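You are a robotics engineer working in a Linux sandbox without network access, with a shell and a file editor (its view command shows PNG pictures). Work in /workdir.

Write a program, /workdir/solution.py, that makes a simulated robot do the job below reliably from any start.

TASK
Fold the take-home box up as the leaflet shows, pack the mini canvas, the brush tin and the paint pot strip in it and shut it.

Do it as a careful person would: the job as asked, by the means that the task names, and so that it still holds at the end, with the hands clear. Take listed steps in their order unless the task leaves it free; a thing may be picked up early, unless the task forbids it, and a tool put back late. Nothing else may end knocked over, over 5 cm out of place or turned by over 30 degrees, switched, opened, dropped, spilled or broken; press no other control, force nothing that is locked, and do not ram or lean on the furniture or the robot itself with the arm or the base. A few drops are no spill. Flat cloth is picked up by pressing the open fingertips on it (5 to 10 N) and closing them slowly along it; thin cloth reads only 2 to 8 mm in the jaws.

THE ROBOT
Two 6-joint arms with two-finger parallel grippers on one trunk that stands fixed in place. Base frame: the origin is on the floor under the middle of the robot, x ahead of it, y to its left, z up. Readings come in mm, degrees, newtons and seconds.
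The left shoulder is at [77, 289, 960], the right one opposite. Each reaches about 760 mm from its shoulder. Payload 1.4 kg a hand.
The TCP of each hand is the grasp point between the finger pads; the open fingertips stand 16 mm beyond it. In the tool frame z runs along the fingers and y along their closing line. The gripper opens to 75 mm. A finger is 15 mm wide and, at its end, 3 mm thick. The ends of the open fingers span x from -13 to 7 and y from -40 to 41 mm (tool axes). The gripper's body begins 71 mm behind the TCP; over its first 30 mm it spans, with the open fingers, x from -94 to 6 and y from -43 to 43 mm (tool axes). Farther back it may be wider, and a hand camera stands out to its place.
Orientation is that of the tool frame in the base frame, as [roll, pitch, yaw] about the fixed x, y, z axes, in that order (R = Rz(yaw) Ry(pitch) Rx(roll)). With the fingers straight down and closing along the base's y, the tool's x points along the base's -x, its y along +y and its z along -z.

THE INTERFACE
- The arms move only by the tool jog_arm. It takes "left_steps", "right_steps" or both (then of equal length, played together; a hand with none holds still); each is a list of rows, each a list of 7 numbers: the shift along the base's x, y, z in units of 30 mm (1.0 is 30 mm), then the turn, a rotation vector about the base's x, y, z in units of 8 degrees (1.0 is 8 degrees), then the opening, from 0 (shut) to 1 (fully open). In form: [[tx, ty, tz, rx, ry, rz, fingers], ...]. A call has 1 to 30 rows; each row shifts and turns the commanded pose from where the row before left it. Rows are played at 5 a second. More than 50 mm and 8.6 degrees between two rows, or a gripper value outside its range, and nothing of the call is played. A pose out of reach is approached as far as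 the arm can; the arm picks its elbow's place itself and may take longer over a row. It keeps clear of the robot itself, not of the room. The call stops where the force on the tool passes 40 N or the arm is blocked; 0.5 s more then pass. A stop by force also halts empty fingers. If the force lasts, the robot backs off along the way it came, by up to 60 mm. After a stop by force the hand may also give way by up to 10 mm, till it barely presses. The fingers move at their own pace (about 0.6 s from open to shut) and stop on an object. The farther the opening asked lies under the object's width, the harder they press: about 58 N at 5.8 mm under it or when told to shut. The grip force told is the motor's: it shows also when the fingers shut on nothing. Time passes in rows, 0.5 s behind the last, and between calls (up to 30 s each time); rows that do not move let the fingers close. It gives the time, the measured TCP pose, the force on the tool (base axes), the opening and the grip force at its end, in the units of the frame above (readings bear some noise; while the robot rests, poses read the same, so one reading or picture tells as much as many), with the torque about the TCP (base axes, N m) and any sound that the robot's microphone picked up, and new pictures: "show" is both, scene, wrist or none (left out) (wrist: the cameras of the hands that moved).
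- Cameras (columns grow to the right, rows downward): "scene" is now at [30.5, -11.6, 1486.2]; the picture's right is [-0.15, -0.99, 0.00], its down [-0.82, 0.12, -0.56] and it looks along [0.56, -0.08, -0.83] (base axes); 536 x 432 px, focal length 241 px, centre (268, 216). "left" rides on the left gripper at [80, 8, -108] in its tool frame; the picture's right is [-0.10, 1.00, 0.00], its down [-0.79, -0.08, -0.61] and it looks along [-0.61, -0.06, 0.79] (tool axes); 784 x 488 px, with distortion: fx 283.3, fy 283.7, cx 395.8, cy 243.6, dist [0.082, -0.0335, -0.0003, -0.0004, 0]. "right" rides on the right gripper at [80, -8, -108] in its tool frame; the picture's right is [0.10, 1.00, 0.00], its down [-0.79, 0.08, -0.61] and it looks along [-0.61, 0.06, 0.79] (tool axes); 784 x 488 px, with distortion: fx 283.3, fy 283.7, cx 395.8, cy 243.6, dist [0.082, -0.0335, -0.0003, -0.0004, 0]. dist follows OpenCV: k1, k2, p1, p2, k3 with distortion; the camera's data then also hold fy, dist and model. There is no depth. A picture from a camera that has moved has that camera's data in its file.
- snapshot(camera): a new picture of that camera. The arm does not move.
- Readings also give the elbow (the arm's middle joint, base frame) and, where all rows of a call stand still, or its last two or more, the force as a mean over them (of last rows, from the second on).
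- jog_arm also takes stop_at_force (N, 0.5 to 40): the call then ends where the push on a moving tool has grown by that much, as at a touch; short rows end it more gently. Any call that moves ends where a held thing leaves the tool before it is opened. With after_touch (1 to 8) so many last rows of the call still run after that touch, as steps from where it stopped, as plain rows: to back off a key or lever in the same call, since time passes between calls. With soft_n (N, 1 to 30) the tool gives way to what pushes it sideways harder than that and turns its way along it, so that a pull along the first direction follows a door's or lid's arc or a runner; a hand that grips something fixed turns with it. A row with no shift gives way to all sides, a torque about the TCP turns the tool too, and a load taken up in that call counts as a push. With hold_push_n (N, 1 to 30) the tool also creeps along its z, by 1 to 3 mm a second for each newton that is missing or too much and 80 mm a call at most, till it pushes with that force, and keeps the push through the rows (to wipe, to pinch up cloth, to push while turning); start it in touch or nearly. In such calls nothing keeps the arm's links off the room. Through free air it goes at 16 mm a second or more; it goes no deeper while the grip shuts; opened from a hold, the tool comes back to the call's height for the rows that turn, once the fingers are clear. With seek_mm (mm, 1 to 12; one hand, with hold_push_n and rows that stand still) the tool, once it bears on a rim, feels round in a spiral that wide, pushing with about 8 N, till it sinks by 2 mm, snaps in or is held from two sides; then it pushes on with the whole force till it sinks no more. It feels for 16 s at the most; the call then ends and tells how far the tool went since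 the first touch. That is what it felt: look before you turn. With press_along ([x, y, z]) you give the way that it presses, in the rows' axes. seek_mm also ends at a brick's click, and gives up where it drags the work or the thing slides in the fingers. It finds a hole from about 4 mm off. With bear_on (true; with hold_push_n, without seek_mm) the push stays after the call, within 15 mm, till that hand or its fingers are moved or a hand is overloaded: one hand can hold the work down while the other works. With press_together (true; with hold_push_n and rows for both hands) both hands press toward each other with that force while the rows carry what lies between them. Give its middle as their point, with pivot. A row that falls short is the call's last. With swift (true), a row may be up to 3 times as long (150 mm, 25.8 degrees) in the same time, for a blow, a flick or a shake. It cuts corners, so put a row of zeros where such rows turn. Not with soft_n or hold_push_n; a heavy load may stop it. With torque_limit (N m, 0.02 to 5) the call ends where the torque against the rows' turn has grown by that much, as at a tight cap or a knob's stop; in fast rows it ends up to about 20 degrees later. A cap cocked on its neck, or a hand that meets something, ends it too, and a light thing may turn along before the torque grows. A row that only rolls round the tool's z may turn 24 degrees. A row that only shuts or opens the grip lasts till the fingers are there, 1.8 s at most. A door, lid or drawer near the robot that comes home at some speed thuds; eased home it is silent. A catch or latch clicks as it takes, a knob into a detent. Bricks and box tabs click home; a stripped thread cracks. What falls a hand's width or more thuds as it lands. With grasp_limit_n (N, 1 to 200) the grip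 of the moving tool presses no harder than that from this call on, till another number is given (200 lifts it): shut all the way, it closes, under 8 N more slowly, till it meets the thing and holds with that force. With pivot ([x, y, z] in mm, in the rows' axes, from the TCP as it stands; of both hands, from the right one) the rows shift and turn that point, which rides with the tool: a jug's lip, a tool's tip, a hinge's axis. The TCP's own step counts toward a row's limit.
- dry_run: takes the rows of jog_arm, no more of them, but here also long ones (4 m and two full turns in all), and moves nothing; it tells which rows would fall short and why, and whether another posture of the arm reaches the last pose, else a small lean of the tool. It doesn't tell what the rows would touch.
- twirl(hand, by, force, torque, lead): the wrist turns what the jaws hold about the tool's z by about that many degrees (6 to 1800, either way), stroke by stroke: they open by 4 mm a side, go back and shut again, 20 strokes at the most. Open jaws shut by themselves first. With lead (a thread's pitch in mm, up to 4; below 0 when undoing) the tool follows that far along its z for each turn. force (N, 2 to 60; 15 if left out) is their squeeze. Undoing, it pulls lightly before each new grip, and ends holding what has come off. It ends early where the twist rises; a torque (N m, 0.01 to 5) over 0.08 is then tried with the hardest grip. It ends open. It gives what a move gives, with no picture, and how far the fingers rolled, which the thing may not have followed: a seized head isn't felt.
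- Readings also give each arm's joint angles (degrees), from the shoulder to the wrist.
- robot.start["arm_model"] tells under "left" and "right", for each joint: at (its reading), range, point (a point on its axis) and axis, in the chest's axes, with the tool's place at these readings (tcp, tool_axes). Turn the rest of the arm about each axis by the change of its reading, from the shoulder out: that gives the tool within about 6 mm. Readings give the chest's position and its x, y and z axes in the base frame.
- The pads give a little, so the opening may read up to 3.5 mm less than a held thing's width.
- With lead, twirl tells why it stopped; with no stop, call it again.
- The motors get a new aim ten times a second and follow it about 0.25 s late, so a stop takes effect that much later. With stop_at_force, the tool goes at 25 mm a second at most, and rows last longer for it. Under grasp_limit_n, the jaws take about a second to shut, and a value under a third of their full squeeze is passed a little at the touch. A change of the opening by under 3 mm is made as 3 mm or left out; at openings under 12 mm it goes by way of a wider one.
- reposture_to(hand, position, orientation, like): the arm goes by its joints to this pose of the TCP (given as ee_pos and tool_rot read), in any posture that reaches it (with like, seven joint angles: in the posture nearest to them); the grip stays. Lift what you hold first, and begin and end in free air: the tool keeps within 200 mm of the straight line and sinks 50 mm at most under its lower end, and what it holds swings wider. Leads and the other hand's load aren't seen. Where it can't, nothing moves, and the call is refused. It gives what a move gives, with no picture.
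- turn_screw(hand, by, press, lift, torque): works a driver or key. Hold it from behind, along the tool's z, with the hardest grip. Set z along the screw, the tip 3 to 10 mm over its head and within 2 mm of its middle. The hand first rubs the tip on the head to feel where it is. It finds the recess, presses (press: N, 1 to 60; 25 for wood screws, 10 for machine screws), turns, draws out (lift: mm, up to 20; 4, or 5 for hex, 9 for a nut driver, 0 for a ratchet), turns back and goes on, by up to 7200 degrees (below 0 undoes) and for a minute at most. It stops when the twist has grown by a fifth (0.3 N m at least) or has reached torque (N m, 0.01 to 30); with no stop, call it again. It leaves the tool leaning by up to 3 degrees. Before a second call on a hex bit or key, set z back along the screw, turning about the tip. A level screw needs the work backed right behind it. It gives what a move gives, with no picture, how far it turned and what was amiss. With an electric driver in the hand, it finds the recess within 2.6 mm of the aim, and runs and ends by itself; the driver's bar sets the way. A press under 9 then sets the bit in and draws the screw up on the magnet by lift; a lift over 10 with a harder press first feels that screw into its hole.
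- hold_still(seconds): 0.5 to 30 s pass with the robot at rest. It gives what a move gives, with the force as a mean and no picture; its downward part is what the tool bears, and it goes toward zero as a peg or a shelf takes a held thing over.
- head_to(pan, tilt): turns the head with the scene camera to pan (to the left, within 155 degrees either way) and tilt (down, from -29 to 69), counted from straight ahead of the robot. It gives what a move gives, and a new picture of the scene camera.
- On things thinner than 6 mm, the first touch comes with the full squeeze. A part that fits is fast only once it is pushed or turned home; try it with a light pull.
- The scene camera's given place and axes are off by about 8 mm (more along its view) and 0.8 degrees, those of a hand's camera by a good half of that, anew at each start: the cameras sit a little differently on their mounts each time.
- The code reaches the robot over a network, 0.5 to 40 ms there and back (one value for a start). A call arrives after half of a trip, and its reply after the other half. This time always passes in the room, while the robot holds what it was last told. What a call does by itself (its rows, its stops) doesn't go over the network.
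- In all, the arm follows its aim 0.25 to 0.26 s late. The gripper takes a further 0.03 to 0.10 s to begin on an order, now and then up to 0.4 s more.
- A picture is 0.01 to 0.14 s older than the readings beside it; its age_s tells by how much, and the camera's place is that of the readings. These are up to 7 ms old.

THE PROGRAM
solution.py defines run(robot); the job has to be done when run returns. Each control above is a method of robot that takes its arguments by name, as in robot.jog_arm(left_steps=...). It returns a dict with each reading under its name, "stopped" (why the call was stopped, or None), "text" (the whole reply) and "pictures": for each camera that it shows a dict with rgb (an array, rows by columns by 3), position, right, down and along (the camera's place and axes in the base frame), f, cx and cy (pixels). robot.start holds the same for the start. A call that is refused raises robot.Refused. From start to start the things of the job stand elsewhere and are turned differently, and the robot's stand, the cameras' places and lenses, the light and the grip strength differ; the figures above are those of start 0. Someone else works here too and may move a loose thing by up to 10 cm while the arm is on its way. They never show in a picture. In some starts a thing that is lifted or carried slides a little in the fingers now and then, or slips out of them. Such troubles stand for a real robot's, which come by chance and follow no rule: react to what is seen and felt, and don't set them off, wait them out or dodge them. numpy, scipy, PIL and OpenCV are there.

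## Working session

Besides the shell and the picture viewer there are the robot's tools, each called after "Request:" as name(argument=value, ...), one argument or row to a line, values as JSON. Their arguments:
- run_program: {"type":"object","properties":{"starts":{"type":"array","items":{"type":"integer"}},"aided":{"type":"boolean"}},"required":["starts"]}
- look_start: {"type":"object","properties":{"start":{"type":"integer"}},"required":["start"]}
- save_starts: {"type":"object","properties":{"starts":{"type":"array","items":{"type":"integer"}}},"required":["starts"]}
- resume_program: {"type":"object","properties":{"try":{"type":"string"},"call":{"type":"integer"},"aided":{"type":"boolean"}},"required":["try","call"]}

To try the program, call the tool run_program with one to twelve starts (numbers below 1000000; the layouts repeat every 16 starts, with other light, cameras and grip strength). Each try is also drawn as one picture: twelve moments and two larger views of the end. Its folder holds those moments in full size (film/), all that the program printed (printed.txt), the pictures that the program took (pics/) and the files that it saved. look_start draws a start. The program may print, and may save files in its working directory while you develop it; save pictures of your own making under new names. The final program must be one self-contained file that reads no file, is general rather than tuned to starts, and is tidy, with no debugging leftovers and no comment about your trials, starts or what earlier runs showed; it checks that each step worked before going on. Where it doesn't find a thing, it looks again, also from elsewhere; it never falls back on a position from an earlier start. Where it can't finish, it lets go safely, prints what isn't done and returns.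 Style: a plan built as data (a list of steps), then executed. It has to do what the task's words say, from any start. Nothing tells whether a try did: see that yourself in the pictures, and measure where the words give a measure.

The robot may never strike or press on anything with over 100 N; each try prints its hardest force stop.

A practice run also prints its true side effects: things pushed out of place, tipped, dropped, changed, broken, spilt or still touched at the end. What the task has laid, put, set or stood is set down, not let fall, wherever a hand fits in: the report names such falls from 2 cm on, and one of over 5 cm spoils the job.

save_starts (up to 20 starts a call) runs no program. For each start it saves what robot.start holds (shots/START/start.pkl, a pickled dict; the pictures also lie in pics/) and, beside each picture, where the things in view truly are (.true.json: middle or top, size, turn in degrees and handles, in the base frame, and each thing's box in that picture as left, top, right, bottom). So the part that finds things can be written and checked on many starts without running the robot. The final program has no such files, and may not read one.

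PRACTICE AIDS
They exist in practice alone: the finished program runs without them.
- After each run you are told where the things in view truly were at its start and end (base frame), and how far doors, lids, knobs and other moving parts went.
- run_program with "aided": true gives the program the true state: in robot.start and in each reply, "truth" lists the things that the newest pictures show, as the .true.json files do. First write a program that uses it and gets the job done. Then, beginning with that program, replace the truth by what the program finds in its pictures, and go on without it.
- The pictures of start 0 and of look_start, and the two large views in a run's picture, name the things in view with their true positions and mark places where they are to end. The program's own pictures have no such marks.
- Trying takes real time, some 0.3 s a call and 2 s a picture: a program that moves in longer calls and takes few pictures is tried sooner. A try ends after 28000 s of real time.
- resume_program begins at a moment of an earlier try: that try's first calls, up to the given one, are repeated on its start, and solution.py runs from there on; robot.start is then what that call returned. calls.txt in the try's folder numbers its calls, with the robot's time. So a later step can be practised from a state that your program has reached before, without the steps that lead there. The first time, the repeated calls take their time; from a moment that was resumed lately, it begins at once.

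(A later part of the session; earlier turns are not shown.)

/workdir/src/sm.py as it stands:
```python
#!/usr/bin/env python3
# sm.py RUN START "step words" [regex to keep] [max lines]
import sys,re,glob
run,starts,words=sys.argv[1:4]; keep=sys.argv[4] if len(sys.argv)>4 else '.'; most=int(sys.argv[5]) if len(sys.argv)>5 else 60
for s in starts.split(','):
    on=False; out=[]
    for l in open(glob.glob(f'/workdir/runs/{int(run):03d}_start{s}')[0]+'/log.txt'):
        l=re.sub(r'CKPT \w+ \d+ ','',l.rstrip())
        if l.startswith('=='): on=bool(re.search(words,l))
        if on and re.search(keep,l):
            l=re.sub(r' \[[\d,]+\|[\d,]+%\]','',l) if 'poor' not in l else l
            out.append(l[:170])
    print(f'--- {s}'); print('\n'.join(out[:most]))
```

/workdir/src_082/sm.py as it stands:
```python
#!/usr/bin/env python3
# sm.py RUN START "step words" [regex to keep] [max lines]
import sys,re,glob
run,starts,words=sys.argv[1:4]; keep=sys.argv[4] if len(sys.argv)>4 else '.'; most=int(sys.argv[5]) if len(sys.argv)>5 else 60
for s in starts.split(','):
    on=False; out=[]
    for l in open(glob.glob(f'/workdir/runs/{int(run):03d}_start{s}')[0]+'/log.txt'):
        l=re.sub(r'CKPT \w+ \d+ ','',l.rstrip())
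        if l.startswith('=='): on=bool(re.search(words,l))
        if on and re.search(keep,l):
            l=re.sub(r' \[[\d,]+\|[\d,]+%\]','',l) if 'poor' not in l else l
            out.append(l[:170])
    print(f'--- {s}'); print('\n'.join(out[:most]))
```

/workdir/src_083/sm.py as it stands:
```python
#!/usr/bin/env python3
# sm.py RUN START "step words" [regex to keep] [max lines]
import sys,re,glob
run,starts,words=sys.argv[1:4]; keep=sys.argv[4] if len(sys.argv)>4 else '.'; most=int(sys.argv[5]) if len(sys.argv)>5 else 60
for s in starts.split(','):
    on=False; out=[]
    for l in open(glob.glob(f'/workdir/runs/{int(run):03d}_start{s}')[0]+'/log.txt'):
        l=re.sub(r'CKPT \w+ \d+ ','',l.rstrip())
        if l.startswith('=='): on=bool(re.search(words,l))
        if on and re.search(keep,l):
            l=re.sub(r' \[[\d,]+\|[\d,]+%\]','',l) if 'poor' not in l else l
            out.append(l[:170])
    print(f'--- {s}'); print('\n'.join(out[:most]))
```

```bash
cd /workdir/src; ls; wc -l *.py; cat /tmp/body.py; cat b.sh; cat job3.py
```

```text
arm.py
b.sh
cam.py
const.py
cur.py
devjob.py
head.py
job1.py
job2.py
job3.py
kin.py
lk.py
load.py
mock.py
model.py
plan.py
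plan0.py
pz.py
resume.py
see.py
sm.py
spy.py
st.py
stops.py
t1.py
t2.py
t3.py
things.py
   349 arm.py
    48 cam.py
    23 const.py
     6 cur.py
    84 devjob.py
     5 head.py
   490 job1.py
   412 job2.py
   147 job3.py
    71 kin.py
    18 lk.py
    26 load.py
   117 mock.py
    77 model.py
    31 plan.py
    19 plan0.py
    16 pz.py
     1 resume.py
   240 see.py
    13 sm.py
    63 spy.py
    13 st.py
    12 stops.py
    16 t1.py
    19 t2.py
    16 t3.py
    76 things.py
  2408 total
CAP = 1560
GO_ON = 'front wall up'
def SKIP(step, t, job):
    return 'MOCK' not in globals() and (step.what.startswith('pack') or PLAN.index(step) > 20 and not job.fast())
def run(robot):
    dev(robot, PLAN)
#!/bin/bash
# b.sh "RUN:start:CK ..."|-  < run-body ; S="layouts for the mock"
cd /workdir/src; cat > cur.py
if [ "$1" = "-" ]; then echo > resume.py; else python3 - $1 <<'P'
import sys,glob,base64,zlib,pickle
out=[]
for spec in sys.argv[1:]:
    r=spec.split(':'); d=glob.glob(f'/workdir/runs/{int(r[0]):03d}_start{r[1]}')[0]
    b=open(f'{d}/ck_{r[2]}.pkl','rb').read()
    out.append(base64.b64encode(zlib.compress(b)).decode())
    print(d.split('/')[-1],'call',pickle.loads(b)['n'])
open('resume.py','w').write('RESUME = %r\n'%out)
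P
fi
cat head.py kin.py cam.py model.py see.py things.py arm.py const.py job1.py job2.py job3.py plan0.py plan.py spy.py devjob.py resume.py cur.py > ../solution.py; python3 -m py_compile ../solution.py
OMP_NUM_THREADS=1 OPENBLAS_NUM_THREADS=1 python3 mock.py $S 2>&1 | tail -${TAIL:-25} | cut -c1-200

class Job(Folder):
    """Packs the tub and shuts its lid."""

    def present(self):
        self.free_hands()
        self.park('left')
        x, least = self.station(385, 370)
        self.place(x, PACK_Y, least)
        self.park('right')
        self.find_items(self.view('scene'), ITEMS)

    def packed(self, name):
        """Whether a thing lies in the tub, clear of where the wings and the flap will come."""
        x, y, yaw = self.items[name]
        corners = ((np.c_[footprint(name), np.zeros(4)] @ rot(Z, yaw).T + [x, y, TABLE] - self.box.t) @ self.box.R)[:, :2]
        return np.abs(corners[:, 0]).max() < 75 and -70 < corners[:, 1].min() and corners[:, 1].max() < 88

    def pack(self, name):
        """Lays a thing in its slot; if neither hand can do it in one go, the left one brings it nearer first."""
        self.free_hands()
        x, y, _ = self.box.t + self.box.R @ [SLOTS[name], 14, 0]
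        slot = [(x, y, self.box.place[2] + turn) for turn in (90, 270)]
        for _ in range(4):
            if any(self.carry(h, name, slot) for h in ('right', 'left')):
                return
            stage = np.array([max(self.near + 70, 330), self.box.place[1] + 175])
            self.shift(name, stage, stage[1] - 55, self.rig.arm['right'].kin.point[0][:2])
        raise Trouble(f'no hand gets the {name} into the box')

    def raise_lid(self):
        """Grips the flap and lifts the lid by it, which creases the back wall."""
        h, start = 'right', self.box.angle['back']

        def at(slant, back, opening=0, pull=0.0, short=0.0):
            Q, t = self.box.frames(back=back)['flap']
            tip = Q @ [0, 342 + short, CARD / 2] + t
            return self.pose(tip, rot(X, -0.08 * back) @ Q @ tool([-sin(slant), -cos(slant), 0], X), opening, [(tip, pull * Q[:, 1])])

        self.secure(1)
        aim, slant = self.easiest(h, lambda c: [at(c[1], a) for a in np.linspace(start, c[0], 5)], list(product((88, 80, 72), (25, 35, 15, 45))))
        self.approach(h, at(slant, start, short=32), 30, clear=66, gap=0)
        self.rig.move({h: [at(slant, start, 30)]}, speed=8, settle=1)
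        self.rig.move({h: [at(slant, start, g) for g in CLOSING if g < 30]}, grasp_limit_n=200)
        self.tell('grip', h)
        if self.holds(h, CARD) and self.rig.move({h: [at(slant, a, 0, min(2, a / 10)) for a in np.linspace(start, aim, 14)]}, speed=12, settle=1):
            self.tell('up', h, peek=True)
            self.rig.wait(3)
            self.rig.move({h: [at(slant, a) for a in np.linspace(aim, 38, 8)]}, speed=15)
            self.box.angle['back'] = 36
        self.let_go(h, 30, back=30)
        self.park(h)
        self.let_go('left')
        self.look('left', back=(0, 60), lid=(-8, 15), flap=(0, 90))

    def lid_pose(self, back, lid, push=0.0, brace=0.0, away=0.0):
        """One finger against the lid's outer face; the other comes to lie behind the back wall as the lid shuts."""
        total = back + lid
        Q, t = frames({'back': back, 'lid': lid})['lid']
        if total < 90:
            front = Q @ [0, 316, -2.5 - away] + t - 45 * Z
        else:
            front = Q @ [0, 144.4 + np.interp(total, [90, 115, 140, 158, 180], [126, 120, 70, 66, 72]), -2.5 - away] + t
        tilt = np.interp(total, [90, 140, 158, 180], [22, 38, 32.6, 12])
        rear = front + 75 * np.array([0, cos(tilt), -sin(tilt)])
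        R = rot(X, -tilt) @ rot(Y, np.interp(total, [60, 130], [25, 0])) @ tool(-Z, X)
        return self.pose((front + rear) / 2, R, 75, [(front, push * Q[:, 2]), (rear, -brace * Y)])

    def fork(self, y, z, gap, inward=0.0, press=0.0):
        """The left fingers, leaning low and one over the other, with the upper tip at y and z."""
        upper, down = np.array([10, y, z]), -gap * np.array([0, cos(58), sin(58)])
        return self.pose(upper + down / 2, tool(lean(58, (0, 1)), X), gap, [(upper + down / 2, inward * Y), (upper, -press * Z)])

    def see_lid(self):
        """Finds the half-shut lid and its flap with the left hand's camera and the head's."""
        self.box.angle['back'] = 89
        fit = self.track([self.view('left'), self.view('scene')], dict(lid=(40, 92), flap=(40, 100)), 18)
        self.tell('lid seen', fit=fit)
        self.box.place = fit.box.place
        self.box.angle.update({name: fit.box.angle[name] for name in ('lid', 'flap')})
        return self.box.angle['lid']

    def swing_lid(self):
        """The left fingers hold the tub by its front wall while the right hand pushes the back wall upright and the lid over."""
        self.approach('left', self.fork(-105, 64, 20), 20, clear=80, gap=0)
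        self.rig.move({'left': [self.fork(-84, 64, 20)]}, speed=6, settle=1)
        self.rig.move({'left': [self.fork(-84, 55, 20), self.fork(-84, 55, 20, 0, 11), self.fork(-83, 55, 20, 3.5, 11)]}, speed=5)
        self.tell('fork', 'left', peek=True)
        back, lid = self.box.angle['back'], self.box.angle['lid']
        behind = max(0, self.box.point('flap', [0, 361, 0])[1] - self.box.point('flap', [0, 316, 0])[1]) + 18
        p, R = self.lid_pose(back, lid)[:2]
        self.approach('right', (p + self.box.R @ Y * behind, R), 75, clear=self.box_height() + 10, gap=0)
        way = [*np.linspace((back, lid), (90, max(lid, 15)), 7), *np.linspace((90, max(lid, 15)), (90, max(lid, 40)), 5)[1:]]
        self.rig.move({'right': [self.lid_pose(b, l, np.interp(b + l, [back + lid, 116], [0, 3])) for b, l in way for _ in range(2)]}, speed=10)
        self.tell('over', 'right', peek=True)
        for lid in (50, 58, 65):
            self.rig.follow('right', [self.lid_pose(90, lid, 4.5, 1)], 5, within=3, tries=3)
            self.tell(f'L{lid} x={self.rig.arm["right"].extra @ self.box.R}', 'right', peek=True)
        self.box.angle.update(back=89, lid=65, bearN=90, bearF=90)

    def tuck_flap(self):
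        """The upper left finger turns the flap in behind the front wall while the right hand brings the lid down."""
        h, aim = 'right', 65
        self.rig.move({'left': [self.fork(-84, 55, 20), self.fork(-88, 60, 20), self.fork(-122, 66, 20), self.fork(-125, 80, 33)]}, speed=10, settle=1)
        for _ in range(3):
            lid = self.see_lid()
            if 66 < lid < 74:
                break
            aim += np.clip(70.5 - lid, -8, 8)
            self.rig.follow(h, [self.lid_pose(90, aim, 4.5, 1)], 7, within=2, tries=3)
            self.tell(f'L{aim:.0f} x={self.rig.arm[h].extra @ self.box.R}', h, peek=True)
        if not 62 < lid < 77:
            raise Trouble('the lid does not come down')
        start = self.box.angle['flap']
        face = [self.box.point('flap', [0, 346, -2], flap=a)[1:] for a in np.linspace(start, 104, 5)]
        self.rig.move({'left': [self.fork(face[0][0] - 10, face[0][1] + 5, 33)]}, speed=8, settle=1)
        self.rig.move({'left': [self.fork(*at, 33, 2 * k) for k, at in enumerate(face) for _ in range(2)],
                       h: [self.lid_pose(90, aim, 4.5 + k, 1 + k) for k in range(5) for _ in range(2)]}, speed=8)
        self.tell('pushed', 'left', peek=True)
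        self.rig.follow('left', [self.fork(-74, max(face[-1][1] - 5, 64), 33, 8)], 6, tries=3)
        self.tell('in', 'left', peek=True)
        for lid, push, z in ((75, 11, 63), (79, 15, 59), (82, 20, 59)):
            self.rig.move({'left': [self.fork(-76, z, 33, 10)] * 4, h: [self.lid_pose(90, lid, push, 5)] * 4}, speed=6)
            self.tell(f'lid{lid}', h, peek=True)
        self.rig.move({'left': [self.fork(-84, 60, 33, 3), self.fork(-120, 66, 33)], h: [self.lid_pose(90, 86, 16)]}, speed=6)
        self.tell('out', h, peek=True)

    def shut_lid(self):
        """Brings the lid down with its wings inside the side walls and its flap behind the front wall, and presses it home."""
        h = 'right'
        self.free_hands()
        self.swing_lid()
        self.ck('l')  # DEV
        self.tuck_flap()
        self.rig.move({h: [self.lid_pose(90, 91, 18)] * 4}, speed=8)
        self.tell('home', h, peek=True)
        self.rig.move({'left': [self.fork(-120, 105, 0), self.fork(-58, 100, 0), self.fork(-58, 57, 0)] + [self.fork(-58, 57, 0, 0, 12)] * 3}, speed=10)
        self.tell('pressed', 'left', peek=True)
        self.rig.wait(4)
        self.rig.move({h: [self.lid_pose(90, 90), self.lid_pose(90, 90, away=70)], 'left': [self.fork(-58, 57, 0), self.fork(-58, 110, 0)]}, speed=8)
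        self.box.angle.update(back=89, lid=90, flap=88, bearN=90, bearF=90)
        self.park(*HANDS)
        self.rig.wait(8)
        self.look('left', back=(30, 91), lid=(0, 98))

    def bent(self, **least):
        return all(self.box.angle[name] > angle for name, angle in least.items())
```

```bash
cd /workdir/src; python3 sm.py 84 37,38 "shut the lid" "." 70
```

```text
--- 37
== shut the lid t=1215
771 aim l -0.0,0.1,-0.3,3.4,0.4,-1.5
777 fork l 11,-89,45 e=1,-1,-1/-0,-0,0 F=2,-5,14 g=21.3/4
780 aim r 0.1,0.6,0.2,1.5,1.1,-2.1 fearF=91
786 over r 1,62,105 e=0,-5,1/-1,-0,0 F=3,-0,2 g=75.0/0 top=82 inner=97 back=91 lid=40
790 L50 x=[-0.2  2.7  1.1] r 1,68,79 e=1,-2,-0/0,-0,0 F=1,0,-0 g=75.0/0 lid=49
792 L58 x=[-0.3  2.9  1.5] r 1,66,70 e=1,-0,-2/0,0,-0 F=1,1,4 g=75.0/0 lid=57
796 L65 x=[-0.1  2.2  2.4] r -1,67,63 e=-1,3,-2/1,0,0 F=-2,2,0 g=75.0/0 lid=64
800 unexplained bearN 89
800 lid seen off=-0.3,1.8,-1.1 bearN:80/93 top:90/83 inner:90/97 lid:67/63
803 pushed l 9,-76,89 e=-1,6,8/2,1,-1 F=3,-6,1 g=33.0/0 lid=66 flap=124 box=385,-91,731,181,0
807 in l 12,-79,79 e=2,4,3/1,0,-1 F=0,-2,2 g=33.3/0 flap=116
809 lid75 r 0,56,60 e=0,-5,1/-0,0,0 F=-0,7,7 g=75.0/0 lid=71 flap=130
811 lid79 r 1,56,58 e=0,-3,1/-1,-0,0 F=1,8,14 g=75.0/0 lid=73 flap=140
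813 lid82 r 1,55,58 e=1,-3,2/-2,-0,0 F=1,9,21 g=75.0/0 bearN=98 lid=74 flap=155
   ! 814 stopped in row 7 (right hand): the force on the tool passed its limit
815 out r 5,61,42 e=0,0,0/0,0,0 F=-0,1,3 g=75.0/0 sideF=90 top=84 inner=96 lid=92 flap=104 wingN=99 box=382,-95,731,181,0
817 home r 3,62,45 e=3,5,-4/2,-1,1 F=0,1,13 g=75.0/0
819 pressed l 9,-59,48 e=-1,-1,-8/-2,-0,1 F=1,-1,11 g=0.0/35 bearN=96
827 look off=12.5,-9.0,-2.5 top:90/84 inner:90/96 back:97/87 flap:88/92 bearN=91 back=87 lid=84 flap=92 wingN=98 box=383,-93,731,181,0
END [] t=1321
real 23:37:47 - 00:27:20
--- 38
== shut the lid t=1184
748 aim l 0.3,0.4,-0.4,-0.4,2.1,2.1
753 fork l 14,-87,47 e=4,1,0/0,-1,-1 F=1,-5,12 g=20.3/3 box=381,-100,731,184,0
755 aim r 0.0,0.6,0.0,0.5,1.7,-0.7 fearF=91
762 over r 3,62,102 e=3,-6,-3/-2,0,0 F=4,-1,2 g=74.5/0 back=91 lid=42 flap=60
766 L50 x=[0.2 3.1 1.4] r 0,67,76 e=1,-3,-3/-0,0,-0 F=2,-0,2 g=74.6/1 lid=51
770 L58 x=[0.5 3.5 2.9] r -1,67,69 e=-1,1,-2/0,0,-0 F=1,2,2 g=74.3/0 lid=57
774 L65 x=[-0.2  3.5  5. ] r 4,65,59 e=4,1,-6/1,0,-0 F=3,1,-0 g=74.3/0 lid=67
778 unexplained bearN 90
778 lid seen off=0.8,2.7,0.9 bearN:79/94 bearF:90/94 top:90/82 inner:90/98 flap:67/60 wingF:94/97
782 L70 x=[-1.1  3.9  6.6] r 5,62,58 e=5,-0,-3/-0,-0,0 F=2,1,2 g=74.3/0 lid=69 box=379,-97,731,184,0
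784 lid seen off=0.9,-2.5,1.1 bearN:89/94 bearF:90/94 top:90/82 inner:90/98 wingF:94/97
788 pushed l 9,-80,85 e=-1,2,8/1,1,-1 F=3,-10,5 g=32.5/0 bearN=89 bearF=89 back=86 lid=79 flap=82 box=380,-97,734,184,2
792 in l 10,-80,80 e=-1,3,8/2,0,-1 F=-2,-8,7 g=32.8/0 box=380,-101,731,184,0
794 lid75 r 4,64,57 e=4,3,-2/0,1,-0 F=1,10,9 g=74.1/0
796 lid79 r 5,65,59 e=5,5,2/1,0,0 F=1,12,15 g=74.1/0
798 lid82 r 5,66,60 e=5,7,5/1,0,-0 F=2,12,22 g=74.1/0
800 out r 4,61,49 e=4,3,-4/1,-0,0 F=1,3,16 g=74.6/2 bearN=93 back=90 lid=87 flap=30
802 home r 4,61,49 e=4,4,0/-0,-0,-0 F=0,4,22 g=74.6/0 lid=88 flap=9
804 pressed l 13,-57,57 e=3,1,0/0,-1,-1 F=2,-3,16 g=0.0/40 top=91 lid=90 flap=-19
812 unexplained flap 89 bearN=90 back=50 lid=54 flap=8 box=382,-92,731,183,0
812 look off=0.4,-0.1,0.4 inner:90/97
814 aim l 0.1,0.3,-1.0,1.4,1.0,0.6
820 fork l 14,-88,46 e=4,-0,-1/0,-1,-0 F=3,-6,14 g=20.4/3
824 poor aim [36|49%] r 0.2,0.5,0.3,0.2,0.5,-1.4 inner=88
831 over r 7,70,118 e=7,4,41/-9,-4,-5 F=2,21,24 g=74.8/2 bearN=118 bearF=117 back=65 lid=59 wingN=89 box=385,-87,731,184,0
835 L50 x=[ -1.2  -3.2 -11.4] r 6,61,117 e=6,-7,35/-10,-3,-3 F=1,17,24 g=75.0/4 bearN=137 bearF=130 back=70 lid=57
839 L58 x=[ -1.1  -1.9 -12.1] r 6,51,113 e=6,-13,39/-13,-3,-3 F=1,16,25 g=75.0/3 bearN=152 bearF=150 back=75 lid=55 wingN=86 wingF=96
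843 L65 x=[ -1.2  -1.2 -13. ] r 6,44,111 e=6,-17,43/-14,-4,-3 F=0,14,29 g=75.0/3 bearN=156 bearF=161 back=78 lid=54 wingN=90
846 unexplained bearF 90 bearN=157 bearF=164 back=81 lid=52 box=385,-85,731,184,0
846 lid seen off=0.1,-1.5,0.5 bearN:91/157 bearF:72/164 back:89/81 lid:42/52 flap:102/8
850 L73 x=[ -0.2   2.3 -10. ] r -3,48,80 e=-2,-12,19/-7,-1,-2 F=2,6,19 g=75.0/3 bearN=144 bearF=151 wingN=100 wingF=107 box=391,-49,731,187,0
852 unexplained bearN 90 sideF=92 bearN=138 bearF=147 wingN=104 wingF=111
852 lid seen off=7.2,-47.6,1.7 bearN:80/138 bearF:90/147 back:90/82 lid:91/53 flap:90/8 wingN:92/104 wingF:94/111
856 L65 x=[-0.9  2.   0.4] r 2,73,52 e=2,8,-13/2,0,0 F=-1,1,-1 g=74.3/0 bearN=95 bearF=98 back=70 lid=56 wingN=92 wingF=98 box=390,-40,731,187,0
858 lid seen off=6.9,-51.2,1.3 bearN:90/95 bearF:90/98 back:89/70 lid:51/56 flap:100/8 wingF:94/98
862 L73 x=[-0.4  2.3  2.9] r -3,62,59 e=-3,0,-1/1,2,0 F=-1,0,-2 g=74.3/0 bearF=94 back=79 box=392,-39,731,188,0
862 TROUBLE the lid does not come down
873 unexplained flap 86 back=53 box=390,-35,731,188,0
873 unexplained bearF 86
873 poor 30 [192,231,103|62,57,53%] off=4.0,-27.5,0.6 bearF:85/93 back:89/53 lid:22/56
873 unexplained flap 86
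873 look off=1.4,1.6,0.2 bearN:101/94 back:64/53 lid:42/56 flap:17/8
875 aim l 0.2,-0.0,-0.6,0.9,4.2,0.7
881 fork l 13,-88,45 e=2,-0,-2/-0,-1,-0 F=2,-4,14 g=20.9/4
885 poor aim [34|53%] r 0.7,0.5,0.3,-0.6,1.2,-0.3
892 over r 5,62,134 e=5,-3,34/-8,-1,-1 F=3,12,15 g=74.6/1 sideN=89 bearN=113 bearF=112 back=65 lid=59 wingN=86 box=393,-31,736,189,3
896 L50 x=[ -1.4  -2.5 -11.9] r 5,58,124 e=5,-10,43/-12,-2,-2 F=1,15,26 g=75.0/3 bearN=124 bearF=123 back=69 lid=57 wingN=85 box=394,-29,731,189,0
900 L58 x=[ -1.4  -1.3 -12.3] r 5,47,121 e=5,-16,46/-14,-3,-2 F=0,13,25 g=75.0/3 sideN=92 bearN=133 bearF=134 back=74 lid=56 wingN=90
904 L65 x=[ -1.5  -0.8 -13.2] r 5,41,119 e=5,-20,51/-15,-3,-2 F=1,11,29 g=74.5/0 bearN=137 bearF=141 back=77 lid=55 wingF=95
908 lid seen off=0.1,0.7,1.2 bearN:90/96 bearF:91/124 lid:53/56 flap:88/8 wingF:100/107 bearN=96 bearF=124 back=82 lid=56 wingF=107
   ! 910 stopped in row 2 (right hand): the force on the tool passed its limit
913 L73 x=[-1.2  3.3 -8.5] r 0,45,76 e=0,-16,15/-4,-2,-1 F=5,-3,21 g=73.6/0 bearN=127 bearF=126 top=71 inner=106 back=92 lid=88 flap=13 wingF=88 box=402,-45,731,191,0
915 lid seen off=0.4,-2.2,-0.4 bearN:90/127 bearF:90/126 top:90/71 inner:90/106 flap:94/14 wingF:100/88
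919 L65 x=[-0.8  7.1 -6.1] r 2,41,79 e=2,-22,13/-4,-1,-0 F=2,-6,21 g=73.4/0 box=410,-60,731,191,0
921 lid seen off=2.3,-5.5,0.1 bearN:90/128 bearF:90/126 top:90/71 inner:90/106 flap:79/13 wingF:100/88
925 L57 x=[ 0.1  5.2 -5.4] r -3,64,78 e=-2,-2,5/1,0,-0 F=2,-2,18 g=73.9/0 box=430,-100,731,191,0
925 TROUBLE the lid does not come down
935 unexplained flap 78 bearN=129
935 unexplained bearN 89
935 unexplained bearF 92
935 poor 30 [155,177,219|43,49,62%] off=-3.4,31.3,0.8 bearN:88/129 bearF:91/126 top:90/71 inner:90/105 back:97/92 lid:83/88 flap:82/13 wingN:93/88 wingF:102/88
935 look off=2.6,-9.5,0.9 bearN:98/129 bearF:93/126 top:90/71 inner:90/105 back:98/92 lid:79/88 flap:86/13 wingF:101/88
END [] t=1447
real 23:36:01 - 00:32:47
```

```bash
cd /workdir/src; python3 sm.py 84 32,33,39 "shut the lid|back wall|lid up" "." 60; cat plan.py plan0.py const.py
```

```text
--- 32
== fold the back wall up t=1494
915 aim l 0.2,-0.3,0.1,2.6,1.5,-0.6
919 steady l 84,-60,41 e=-2,0,1/0,1,-0 F=-0,4,4 g=2.5/19 box=452,-111,732,182,0
921 aim r 0.1,0.2,0.4,1.1,1.4,-1.3
927 grip r -1,326,26 e=-1,-0,-0/-0,0,0 F=2,-2,1 g=2.1/58 flap=67
931 up r -1,74,242 e=-1,-2,5/1,1,1 F=1,3,0 g=2.1/58 back=79 lid=11 flap=57 box=454,-108,733,183,1
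942 look off=0.8,-1.1,0.9 top:90/80 inner:90/99 back=33 lid=-0 flap=65 box=453,-109,731,182,0
== shut the lid t=1556
Traceback (most recent call last):
  File "solution.py", line 2118, in dev
    perform(job, step)
    ~~~~~~~^^^^^^^^^^^
  File "solution.py", line 1948, in perform
    step.action(job, *step.args)
    ~~~~~~~~~~~^^^^^^^^^^^^^^^^^
  File "solution.py", line 1923, in shut_lid
    self.swing_lid()
    ~~~~~~~~~~~~~~^^
  File "solution.py", line 1876, in swing_lid
    self.approach('left', self.fork(-105, 64, 20), 20, clear=80, gap=0)
    ~~~~~~~~~~~~~^^^^^^^^^^^^^^^^^^^^^^^^^^^^^^^^^^^^^^^^^^^^^^^^^^^^^^
  File "solution.py", line 1080, in approach
    if check and not self.register(h, self.view(h, (1.0, 3.0))):
                                      ~~~~~~~~~^^^^^^^^^^^^^^^
  File "solution.py", line 2084, in v
    w = view(self, name, doubt)
  File "solution.py", line 985, in view
    cam = self.rig.picture(name)
  File "solution.py", line 840, in picture
    pic = self.robot.snapshot(camera=name)['pictures'][name]
          ~~~~~~~~~~~~~~~~~~~^^^^^^^^^^^^^
  File "solution.py", line 2004, in call
    if vars(self).get('time', 0) > globals().get('CAP', 1e9): raise SystemError('time cap')
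                                                              ^^^^^^^^^^^^^^^^^^^^^^^^^^^^^
SystemError: time cap
FAILED shut the lid: SystemError('time cap') [] t=1561
real 23:36:54 - 00:32:49
--- 33
== fold the back wall up t=1281
820 aim l -0.4,0.6,-0.2,2.7,1.6,0.4
824 steady l 86,-58,41 e=0,2,1/0,0,0 F=-0,-0,10 g=2.5/22 box=399,-104,732,187,0
826 aim r 0.5,0.2,0.1,-0.1,-0.1,-2.2
833 grip r -3,330,25 e=-3,1,1/0,1,1 F=-0,-0,-0 g=2.2/50 flap=58
837 up r 1,76,246 e=1,-0,5/1,1,1 F=0,2,3 g=2.2/50 sideN=90 back=79 lid=12 flap=49 box=401,-102,733,188,1
848 look off=2.4,-2.1,-0.4 top:90/81 inner:90/98 flap:96/58 back=32 lid=-0 flap=58 box=399,-104,731,187,0
== shut the lid t=1347
850 aim l 0.3,0.3,-0.5,2.2,0.7,1.3
857 fork l 10,-85,45 e=-0,3,-1/-0,0,-0 F=2,-3,10 g=20.5/5 front=90
859 aim r 0.2,0.6,-0.4,0.5,-0.2,-1.6 fearF=91
865 over r 2,61,105 e=2,-6,1/-2,-0,-1 F=3,-1,1 g=74.7/0 back=91 lid=39 box=400,-106,731,186,0
869 L50 x=[-0.3  2.8  1.6] r 2,68,77 e=2,-2,-2/-0,-0,-1 F=3,-2,2 g=74.7/1 lid=49
873 L58 x=[-0.4  3.5  4. ] r 0,69,68 e=1,2,-4/1,0,-1 F=3,1,2 g=74.7/0 top=82 lid=56
875 L65 x=[-0.4  3.2  3.9] r 0,65,64 e=0,1,-1/1,0,-0 F=3,2,2 g=74.7/0 lid=62
879 lid seen off=2.0,-3.7,0.2 bearN:89/94 bearF:90/94 top:90/82 inner:90/98
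882 L73 x=[-0.3  3.4  4.7] r -1,62,59 e=-0,1,-1/0,0,-1 F=3,-1,2 g=74.7/0 lid=70 box=402,-105,731,187,0
884 lid seen off=0.3,-3.3,0.9 bearN:89/94 bearF:90/94 top:90/82 inner:90/98 back=89
888 pushed l 6,-83,86 e=-4,-1,11/1,0,0 F=2,-14,6 g=32.9/1 back=91 lid=75 flap=83 box=397,-101,731,188,0
892 in l 6,-83,81 e=-4,-0,10/1,0,0 F=3,-17,10 g=33.2/4 box=397,-103,731,188,0
894 lid75 r 3,57,54 e=3,-4,-5/-1,0,-1 F=-1,10,10 g=74.4/0 box=398,-106,731,188,0
896 lid79 r 3,58,56 e=3,-1,-1/-0,0,-1 F=-1,10,15 g=74.4/0
898 lid82 r 2,60,58 e=2,1,3/0,0,-1 F=4,11,19 g=74.4/0
900 out r 1,61,49 e=1,3,-4/2,0,-0 F=0,2,9 g=74.7/1 lid=87 flap=31 box=399,-109,731,188,0
902 home r 1,61,49 e=1,5,-0/1,0,-0 F=2,4,21 g=74.7/1 lid=88 flap=10
904 pressed l 9,-57,57 e=-1,1,-0/0,-0,-0 F=3,-2,15 g=0.0/38 top=91 lid=90 flap=-19
912 unexplained flap 88 bearN=89 back=50 lid=54 flap=12 box=402,-93,731,184,0
912 look off=0.8,-1.5,1.0 bearF:89/94 inner:90/98 lid:58/54 flap:2/12
914 aim l 0.2,0.5,-0.1,-0.4,-0.8,0.2 bearF=89
920 fork l 12,-86,44 e=2,2,-3/0,-1,-1 F=0,-2,12 g=20.8/4
924 aim r -0.6,0.3,0.2,-0.8,-0.8,-0.9 fearN=91 inner=88
930 over r 5,67,112 e=6,3,39/-6,-1,-3 F=1,12,16 g=74.7/0 sideF=92 bearN=135 bearF=135 back=69 lid=60 wingN=105 wingF=104
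934 L50 x=[-1.1  2.3 -2.2] r 5,71,71 e=5,0,-8/1,-1,-0 F=1,-0,2 g=74.4/0 sideF=89 bearN=170 bearF=170 back=34 lid=120 flap=6
938 L58 x=[-1.7  1.1  0.9] r 2,72,65 e=2,5,-7/2,-1,-1 F=-0,2,1 g=74.7/0 bearN=172 bearF=172 lid=124
942 L65 x=[-2.2 -1.7  1.1] r 2,72,62 e=2,8,-3/2,-1,-2 F=2,6,9 g=74.7/0 back=31 lid=126
946 unexplained bearN 89 box=410,-74,731,188,0
946 lid seen off=1.1,-4.0,-1.0 bearN:83/172 bearF:90/172 back:90/31 lid:75/126 flap:84/6 wingN:98/106 wingF:96/106
950 L60 x=[-0.3  2.3  4.1] r -7,63,69 e=-7,-2,-1/-1,2,-1 F=-0,-1,-0 g=74.7/0 fearN=90 bearN=165 bearF=165 back=43 lid=102 box=413,-53,731,190,0
952 lid seen off=1.7,-0.7,1.3 bearN:91/165 bearF:90/165 back:85/43 lid:57/101 flap:49/6 wingF:96/104
956 L68 x=[-0.8 -0.5  2.8] r 2,70,62 e=2,6,-0/2,-0,-1 F=3,6,7 g=74.7/0 bearN=169 bearF=169 back=41 lid=111 wingF=103 box=410,-37,731,192,0
958 lid seen off=0.7,-1.9,0.0 bearN:90/169 bearF:90/169 back:90/41 lid:59/111 flap:46/6 wingN:100/103 wingF:96/103
962 L76 x=[-0.5 -3.5  0.3] r -3,68,61 e=-2,7,3/2,1,-1 F=3,6,9 g=74.7/1 bearN=172 bearF=172 back=52 box=413,-31,731,194,0
962 TROUBLE the lid does not come down
973 unexplained lid 79 bearN=167 bearF=167 lid=99 box=412,-25,731,193,0
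973 unexplained flap 71
973 poor 30 [133,250,42|46,68,15%] off=22.0,1.9,0.2 bearN:89/167 bearF:95/167 back:83/52 lid:78/99 flap:82/5 wingF:95/104
973 unexplained lid 79
973 unexplained flap 70
973 unexplained bearN 96
973 unexplained bearF 95
973 poor 120 [134,251,42|45,67,15%] off=22.0,1.6,0.0 bearN:97/167 bearF:97/167 back:83/52 lid:78/99 flap:81/5 wingF:95/104
977 unexplained flap 46
977 poor 30 [168,101,197|65,36,61%] off=21.9,2.0,0.3 bearN:71/167 bearF:90/167 back:67/52 lid:74/99 flap:49/5 wingN:79/104 wingF:96/104
977 poor 120 [161,126,136|54,44,54%] off=22.1,2.8,0.4 bearN:101/167 bearF:90/167 back:75/52 lid:81/99 flap:45/5 wingN:97/104 wingF:95/104
980 unexplained flap 50
980 look off=0.1,-3.6,1.3 bearN:90/167 bearF:90/167 back:73/52 lid:78/99 flap:91/5 wingF:96/104
982 aim l -0.0,1.0,-0.2,-1.3,-2.3,0.9
Traceback (most recent call last):
  File "solution.py", line 2118, in dev
    perform(job, step)
--- 39
== fold the back wall up t=1354
854 aim l 0.0,0.0,-0.2,2.3,0.8,0.2
857 steady l 85,-60,39 e=-2,0,-1/0,0,0 F=0,-1,12 g=2.6/19
859 aim r -0.0,0.0,-0.1,-0.4,1.0,-2.2
864 grip r 0,328,21 e=0,-2,-1/-0,-0,-0 F=-2,2,0 g=2.0/59
868 up r -3,77,243 e=-2,-2,3/0,0,1 F=2,3,-1 g=2.0/59 back=80 lid=10 flap=48 box=384,-94,732,189,0
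879 look off=2.0,-3.5,-0.1 top:90/84 inner:90/95 flap:94/58 back=33 lid=-0 flap=58
== shut the lid t=1414
881 aim l 0.2,0.1,-0.0,0.4,-0.3,0.6
888 fork l 9,-86,44 e=-1,2,-2/0,0,0 F=1,-3,11 g=20.9/6 box=384,-96,731,188,0
890 aim r -0.0,0.1,-0.0,0.5,-0.9,-0.5 fearF=91
897 over r -6,64,103 e=-6,-3,-1/-1,0,-0 F=2,-0,1 g=75.1/0 back=90 lid=39 flap=62
901 L50 x=[0.3 2.1 1.5] r 0,69,77 e=0,-1,-2/-1,0,-0 F=-3,1,1 g=75.1/0 lid=48
905 L58 x=[0.8 2.2 1.8] r -2,68,69 e=-2,2,-2/0,0,-0 F=-4,1,0 g=75.1/0 lid=56
909 L65 x=[0.9 2.3 3.1] r 0,65,63 e=0,1,-2/1,0,0 F=-3,1,0 g=75.1/0 lid=63
912 unexplained bearN 90 box=383,-94,731,188,0
912 lid seen off=1.5,-2.4,0.2 bearN:82/93 bearF:90/95 top:90/84 inner:90/95
916 L73 x=[0.7 2.5 3.9] r 7,60,52 e=6,-1,-8/0,-1,0 F=0,0,3 g=75.1/0 lid=75 box=373,-90,731,188,0
918 lid seen off=18.1,-4.9,-1.0 bearF:90/95 top:90/84 inner:90/95 back:86/90 lid:96/75 flap:43/62
922 L65 x=[1.  2.1 3.3] r -6,66,70 e=-6,2,5/-0,1,-0 F=-1,1,-1 g=75.1/0 back=83 lid=59 box=384,-75,731,191,0
924 lid seen off=3.7,-7.3,0.1 top:90/84 inner:90/95 back:87/83 flap:41/62 bearF=94
928 L73 x=[1.1 2.3 4. ] r -4,60,58 e=-4,-1,-2/0,0,0 F=3,0,2 g=75.1/0 back=90 lid=66 box=383,-66,731,192,0
928 TROUBLE the lid does not come down
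939 unexplained bearF 68 back=49 lid=40 box=373,-24,731,192,0
939 poor 30 [221,134,0|54,31,0%] off=7.0,-30.8,0.1 bearN:85/93 bearF:50/93 top:90/84 inner:90/95 back:64/49 lid:31/40 flap:54/62
939 look off=2.5,-1.8,-0.3 top:90/84 inner:90/95 back:54/49 lid:32/40 flap:16/62 wingF:94/98
941 aim l 0.2,-0.4,-0.2,1.4,1.2,0.5
946 fork l 12,-89,46 e=2,-1,-1/-0,-0,-0 F=2,-7,14 g=21.2/5
950 poor aim [11|17%] r -0.0,0.0,0.0,-0.1,0.0,-0.2
958 over r -2,55,120 e=-2,-11,14/-5,-0,-0 F=4,1,4 g=75.1/0 bearN=104 bearF=106 back=76 lid=56 wingN=95 wingF=95 box=374,-26,731,192,0
962 L50 x=[ 0.   2.2 -6.6] r -3,57,95 e=-3,-12,14/-5,-1,-0 F=-1,1,13 g=75.1/0 sideN=90 sideF=91 bearN=109 bearF=110 back=80 lid=57 wingN=98 wingF=98
966 L58 x=[ 0.3  1.4 -6.9] r -5,57,87 e=-5,-9,14/-4,-1,-2 F=-1,4,19 g=74.2/0 back=84 lid=59 wingN=99 wingF=99
970 L65 x=[ 0.2  2.1 -6.9] r -4,52,81 e=-4,-11,15/-4,-0,-0 F=0,0,18 g=74.2/0 bearN=95 bearF=95 back=89 lid=73 flap=67
973 lid seen off=18.0,-9.5,-1.4 top:90/85 inner:90/95 lid:90/86 flap:35/56 wingF:94/99 bearN=90 bearF=90 back=87 lid=86 flap=56
977 L57 x=[-1.3 -0.3 -7.3] r 5,72,72 e=5,5,-1/2,-2,-1 F=-1,3,10 g=74.8/0 flap=50 wingN=98 box=377,-38,775,192,28
979 unexplained flap 78 inner=95
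979 lid seen off=35.8,-13.8,-1.1 top:90/85 inner:90/95 back:91/87 lid:78/87 flap:79/50 wingF:94/99
983 L50 x=[-0.4  2.5  0.8] r -2,72,69 e=-2,2,-10/1,0,0 F=-3,1,-1 g=75.1/0 back=83 lid=62 flap=59 box=393,-47,731,191,0
985 lid seen off=2.3,-5.3,0.3 top:90/85 inner:90/95 back:87/83 lid:58/62 wingF:95/99
Traceback (most recent call last):
  File "solution.py", line 2118, in dev
    perform(job, step)
    ~~~~~~~^^^^^^^^^^^
  File "solution.py", line 1948, in perform
    step.action(job, *step.args)
    ~~~~~~~~~~~^^^^^^^^^^^^^^^^^
  File "solution.py", line 1925, in shut_lid
    self.tuck_flap()
    ~~~~~~~~~~~~~~^^
  File "solution.py", line 1901, in tuck_flap
    self.rig.follow(h, [self.lid_pose(90, aim, 4.5, 1)], 7, within=2, tries=3)
    ~~~~~~~~~~~~~~~^^^^^^^^^^^^^^^^^^^^^^^^^^^^^^^^^^^^^^^^^^^^^^^^^^^^^^^^^^^
  File "solution.py", line 797, in follow
    self.play({h: path + path[-1:]}, from_reading=True)
    ~~~~~~~~~^^^^^^^^^^^^^^^^^^^^^^^^^^^^^^^^^^^^^^^^^^
  File "solution.py", line 761, in play
    self.take(self.robot.jog_arm(**args, **options))
              ~~~~~~~~~~~~~~~~~~^^^^^^^^^^^^^^^^^^^
  File "solution.py", line 2004, in call
    if vars(self).get('time', 0) > globals().get('CAP', 1e9): raise SystemError('time cap')

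def bending(what, action, name, rest, least, tries):
    return Step(what, action, (name, rest), lambda job: job.bent(**{name: least}), tries)

PLAN = [
    Step('find the blank and the things to pack', Job.survey),
    Step('find the hands', Job.find_hands),
    Step('make room', Job.make_room, done=lambda job: not job.in_the_way(), tries=4),
    Step('lay the blank straight', Job.lay_straight),
    Step('calibrate the left hand', Job.calibrate, ('left',)),
    Step('calibrate the right hand', Job.calibrate, ('right',)),
    bending('fold the far side up', Job.crease, 'sideF', 75, 68, 7),
    bending('fold the near side up', Job.crease, 'sideN', 75, 68, 7),
    bending('turn the near back ear in', Job.tuck, 'bearN', 95, 78, 4),
    bending('turn the far back ear in', Job.tuck, 'bearF', 95, 78, 4),
    bending('turn the far front ear in', Job.tuck, 'fearF', 84, 68, 4),
    bending('turn the near front ear in', Job.tuck, 'fearN', 82, 68, 4),
    Step('crease the wall top', Job.bend_top, done=lambda job: job.bent(top=27), tries=4),
    Step('fold the front wall up and roll it over the ears till the tabs click', Job.close_front, done=Job.fast, tries=3),
    bending('fold the flap in', Job.crease, 'flap', 70, 58, 7),
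    bending('fold the far wing up', Job.crease, 'wingF', 80, 64, 7),
    bending('fold the far wing in', Job.fold_over, 'wingF', 95, 87, 3),
    bending('fold the near wing up', Job.crease, 'wingN', 80, 64, 7),
    bending('fold the near wing in', Job.fold_over, 'wingN', 95, 87, 3),
    bending('keep the near back ear in', Job.tuck, 'bearN', 96, 88, 2),
    bending('keep the far back ear in', Job.tuck, 'bearF', 96, 88, 2),
    Step('bring the tub within reach of both hands', Job.present),
    *(Step(f'pack the {name}', Job.pack, (name,), lambda job, name=name: job.packed(name), 5) for name in SLOTS),
    Step('fold the back wall up', Job.raise_lid, done=lambda job: job.bent(back=18)),
    Step('shut the lid', Job.shut_lid, done=lambda job: job.box.angle['back'] + job.box.angle['lid'] > 174, tries=4),
]
Step = namedtuple('Step', 'what action args done tries', defaults=((), None, 3))

def perform(job, step):
    """Tries a step until its check passes."""
    trouble = 'it did not come out right'
    for _ in range(step.tries):
        if step.done and step.done(job):
            return
        try:
            step.action(job, *step.args)
            if not step.done:
                return
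        except Trouble as reason:
            trouble = reason
            job.tell(f'TROUBLE {reason}')
            with suppress(Trouble):
                job.start_over()
    if not (step.done and step.done(job)):
        raise Trouble(trouble)
WORK_Y, WORK_YAW = -160.0, 182.0
# Where the hands look at the flat blank from: place in its frame, outward tilt, roll.
SIGHTINGS = {
    'right': [((20, 100, 100), 10, 0), ((60, 0, 90), 25, 70), ((20, 30, 90), 15, -70), ((60, 160, 90), -10, 0)],
    'left': [((30, -20, 110), 0, -30), ((20, -70, 100), 15, -90), ((60, -70, 90), 5, 30), ((70, -130, 90), 0, -30)],
}

PACK_Y = -90.0
# Panels that are creased against the table: a point on the hinge, way out from it, width, and places along it for the fingers.
FLAPS = {
    'sideN': ((86.4, 0), (1, 0), 53.3, (0, -55, 55)), 'sideF': ((-86.4, 0), (-1, 0), 53.3, (0, 55)),
    'wingN': ((82.5, 240), (1, 0), 43.5, (0, 30)), 'wingF': ((-82.5, 240), (-1, 0), 43.5, (0, -25)),
    'flap': ((0, 316), (0, 1), 45.0, (0,)),
}
# Where the box lies for that: its best x, its least x, and how far it keeps in from the table's edge.
STATIONS = {'sideF': (390, 362, 62), 'sideN': (408, 390, 114), 'flap': (388, 350, 62), 'wingF': (392, 368, 62), 'wingN': (408, 388, 114)}
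PRESS = 20.0
# Where the things go in the box (x in its frame).
SLOTS = {'brush tin': 13.0, 'mini canvas': -39.0, 'paint pot strip': 53.0}
# Ways to grip a thing, the plainest first: askew to it, pitched along it, rolled, the hand's way round.
GRIPS = sorted(product((0, 15, -15, 30, -30, 45, -45), (0, 8, -8, 15, -15, 22, -22, 30, -30, 37, -37), (0, 8, -8), (0, 180)),
               key=lambda g: 0.7 * abs(g[0]) + abs(g[1]) + 2 * abs(g[2]))
CLOSING = (60, 50, 40, 30, 22, 15, 8, 0, 0, 0, 0)
```

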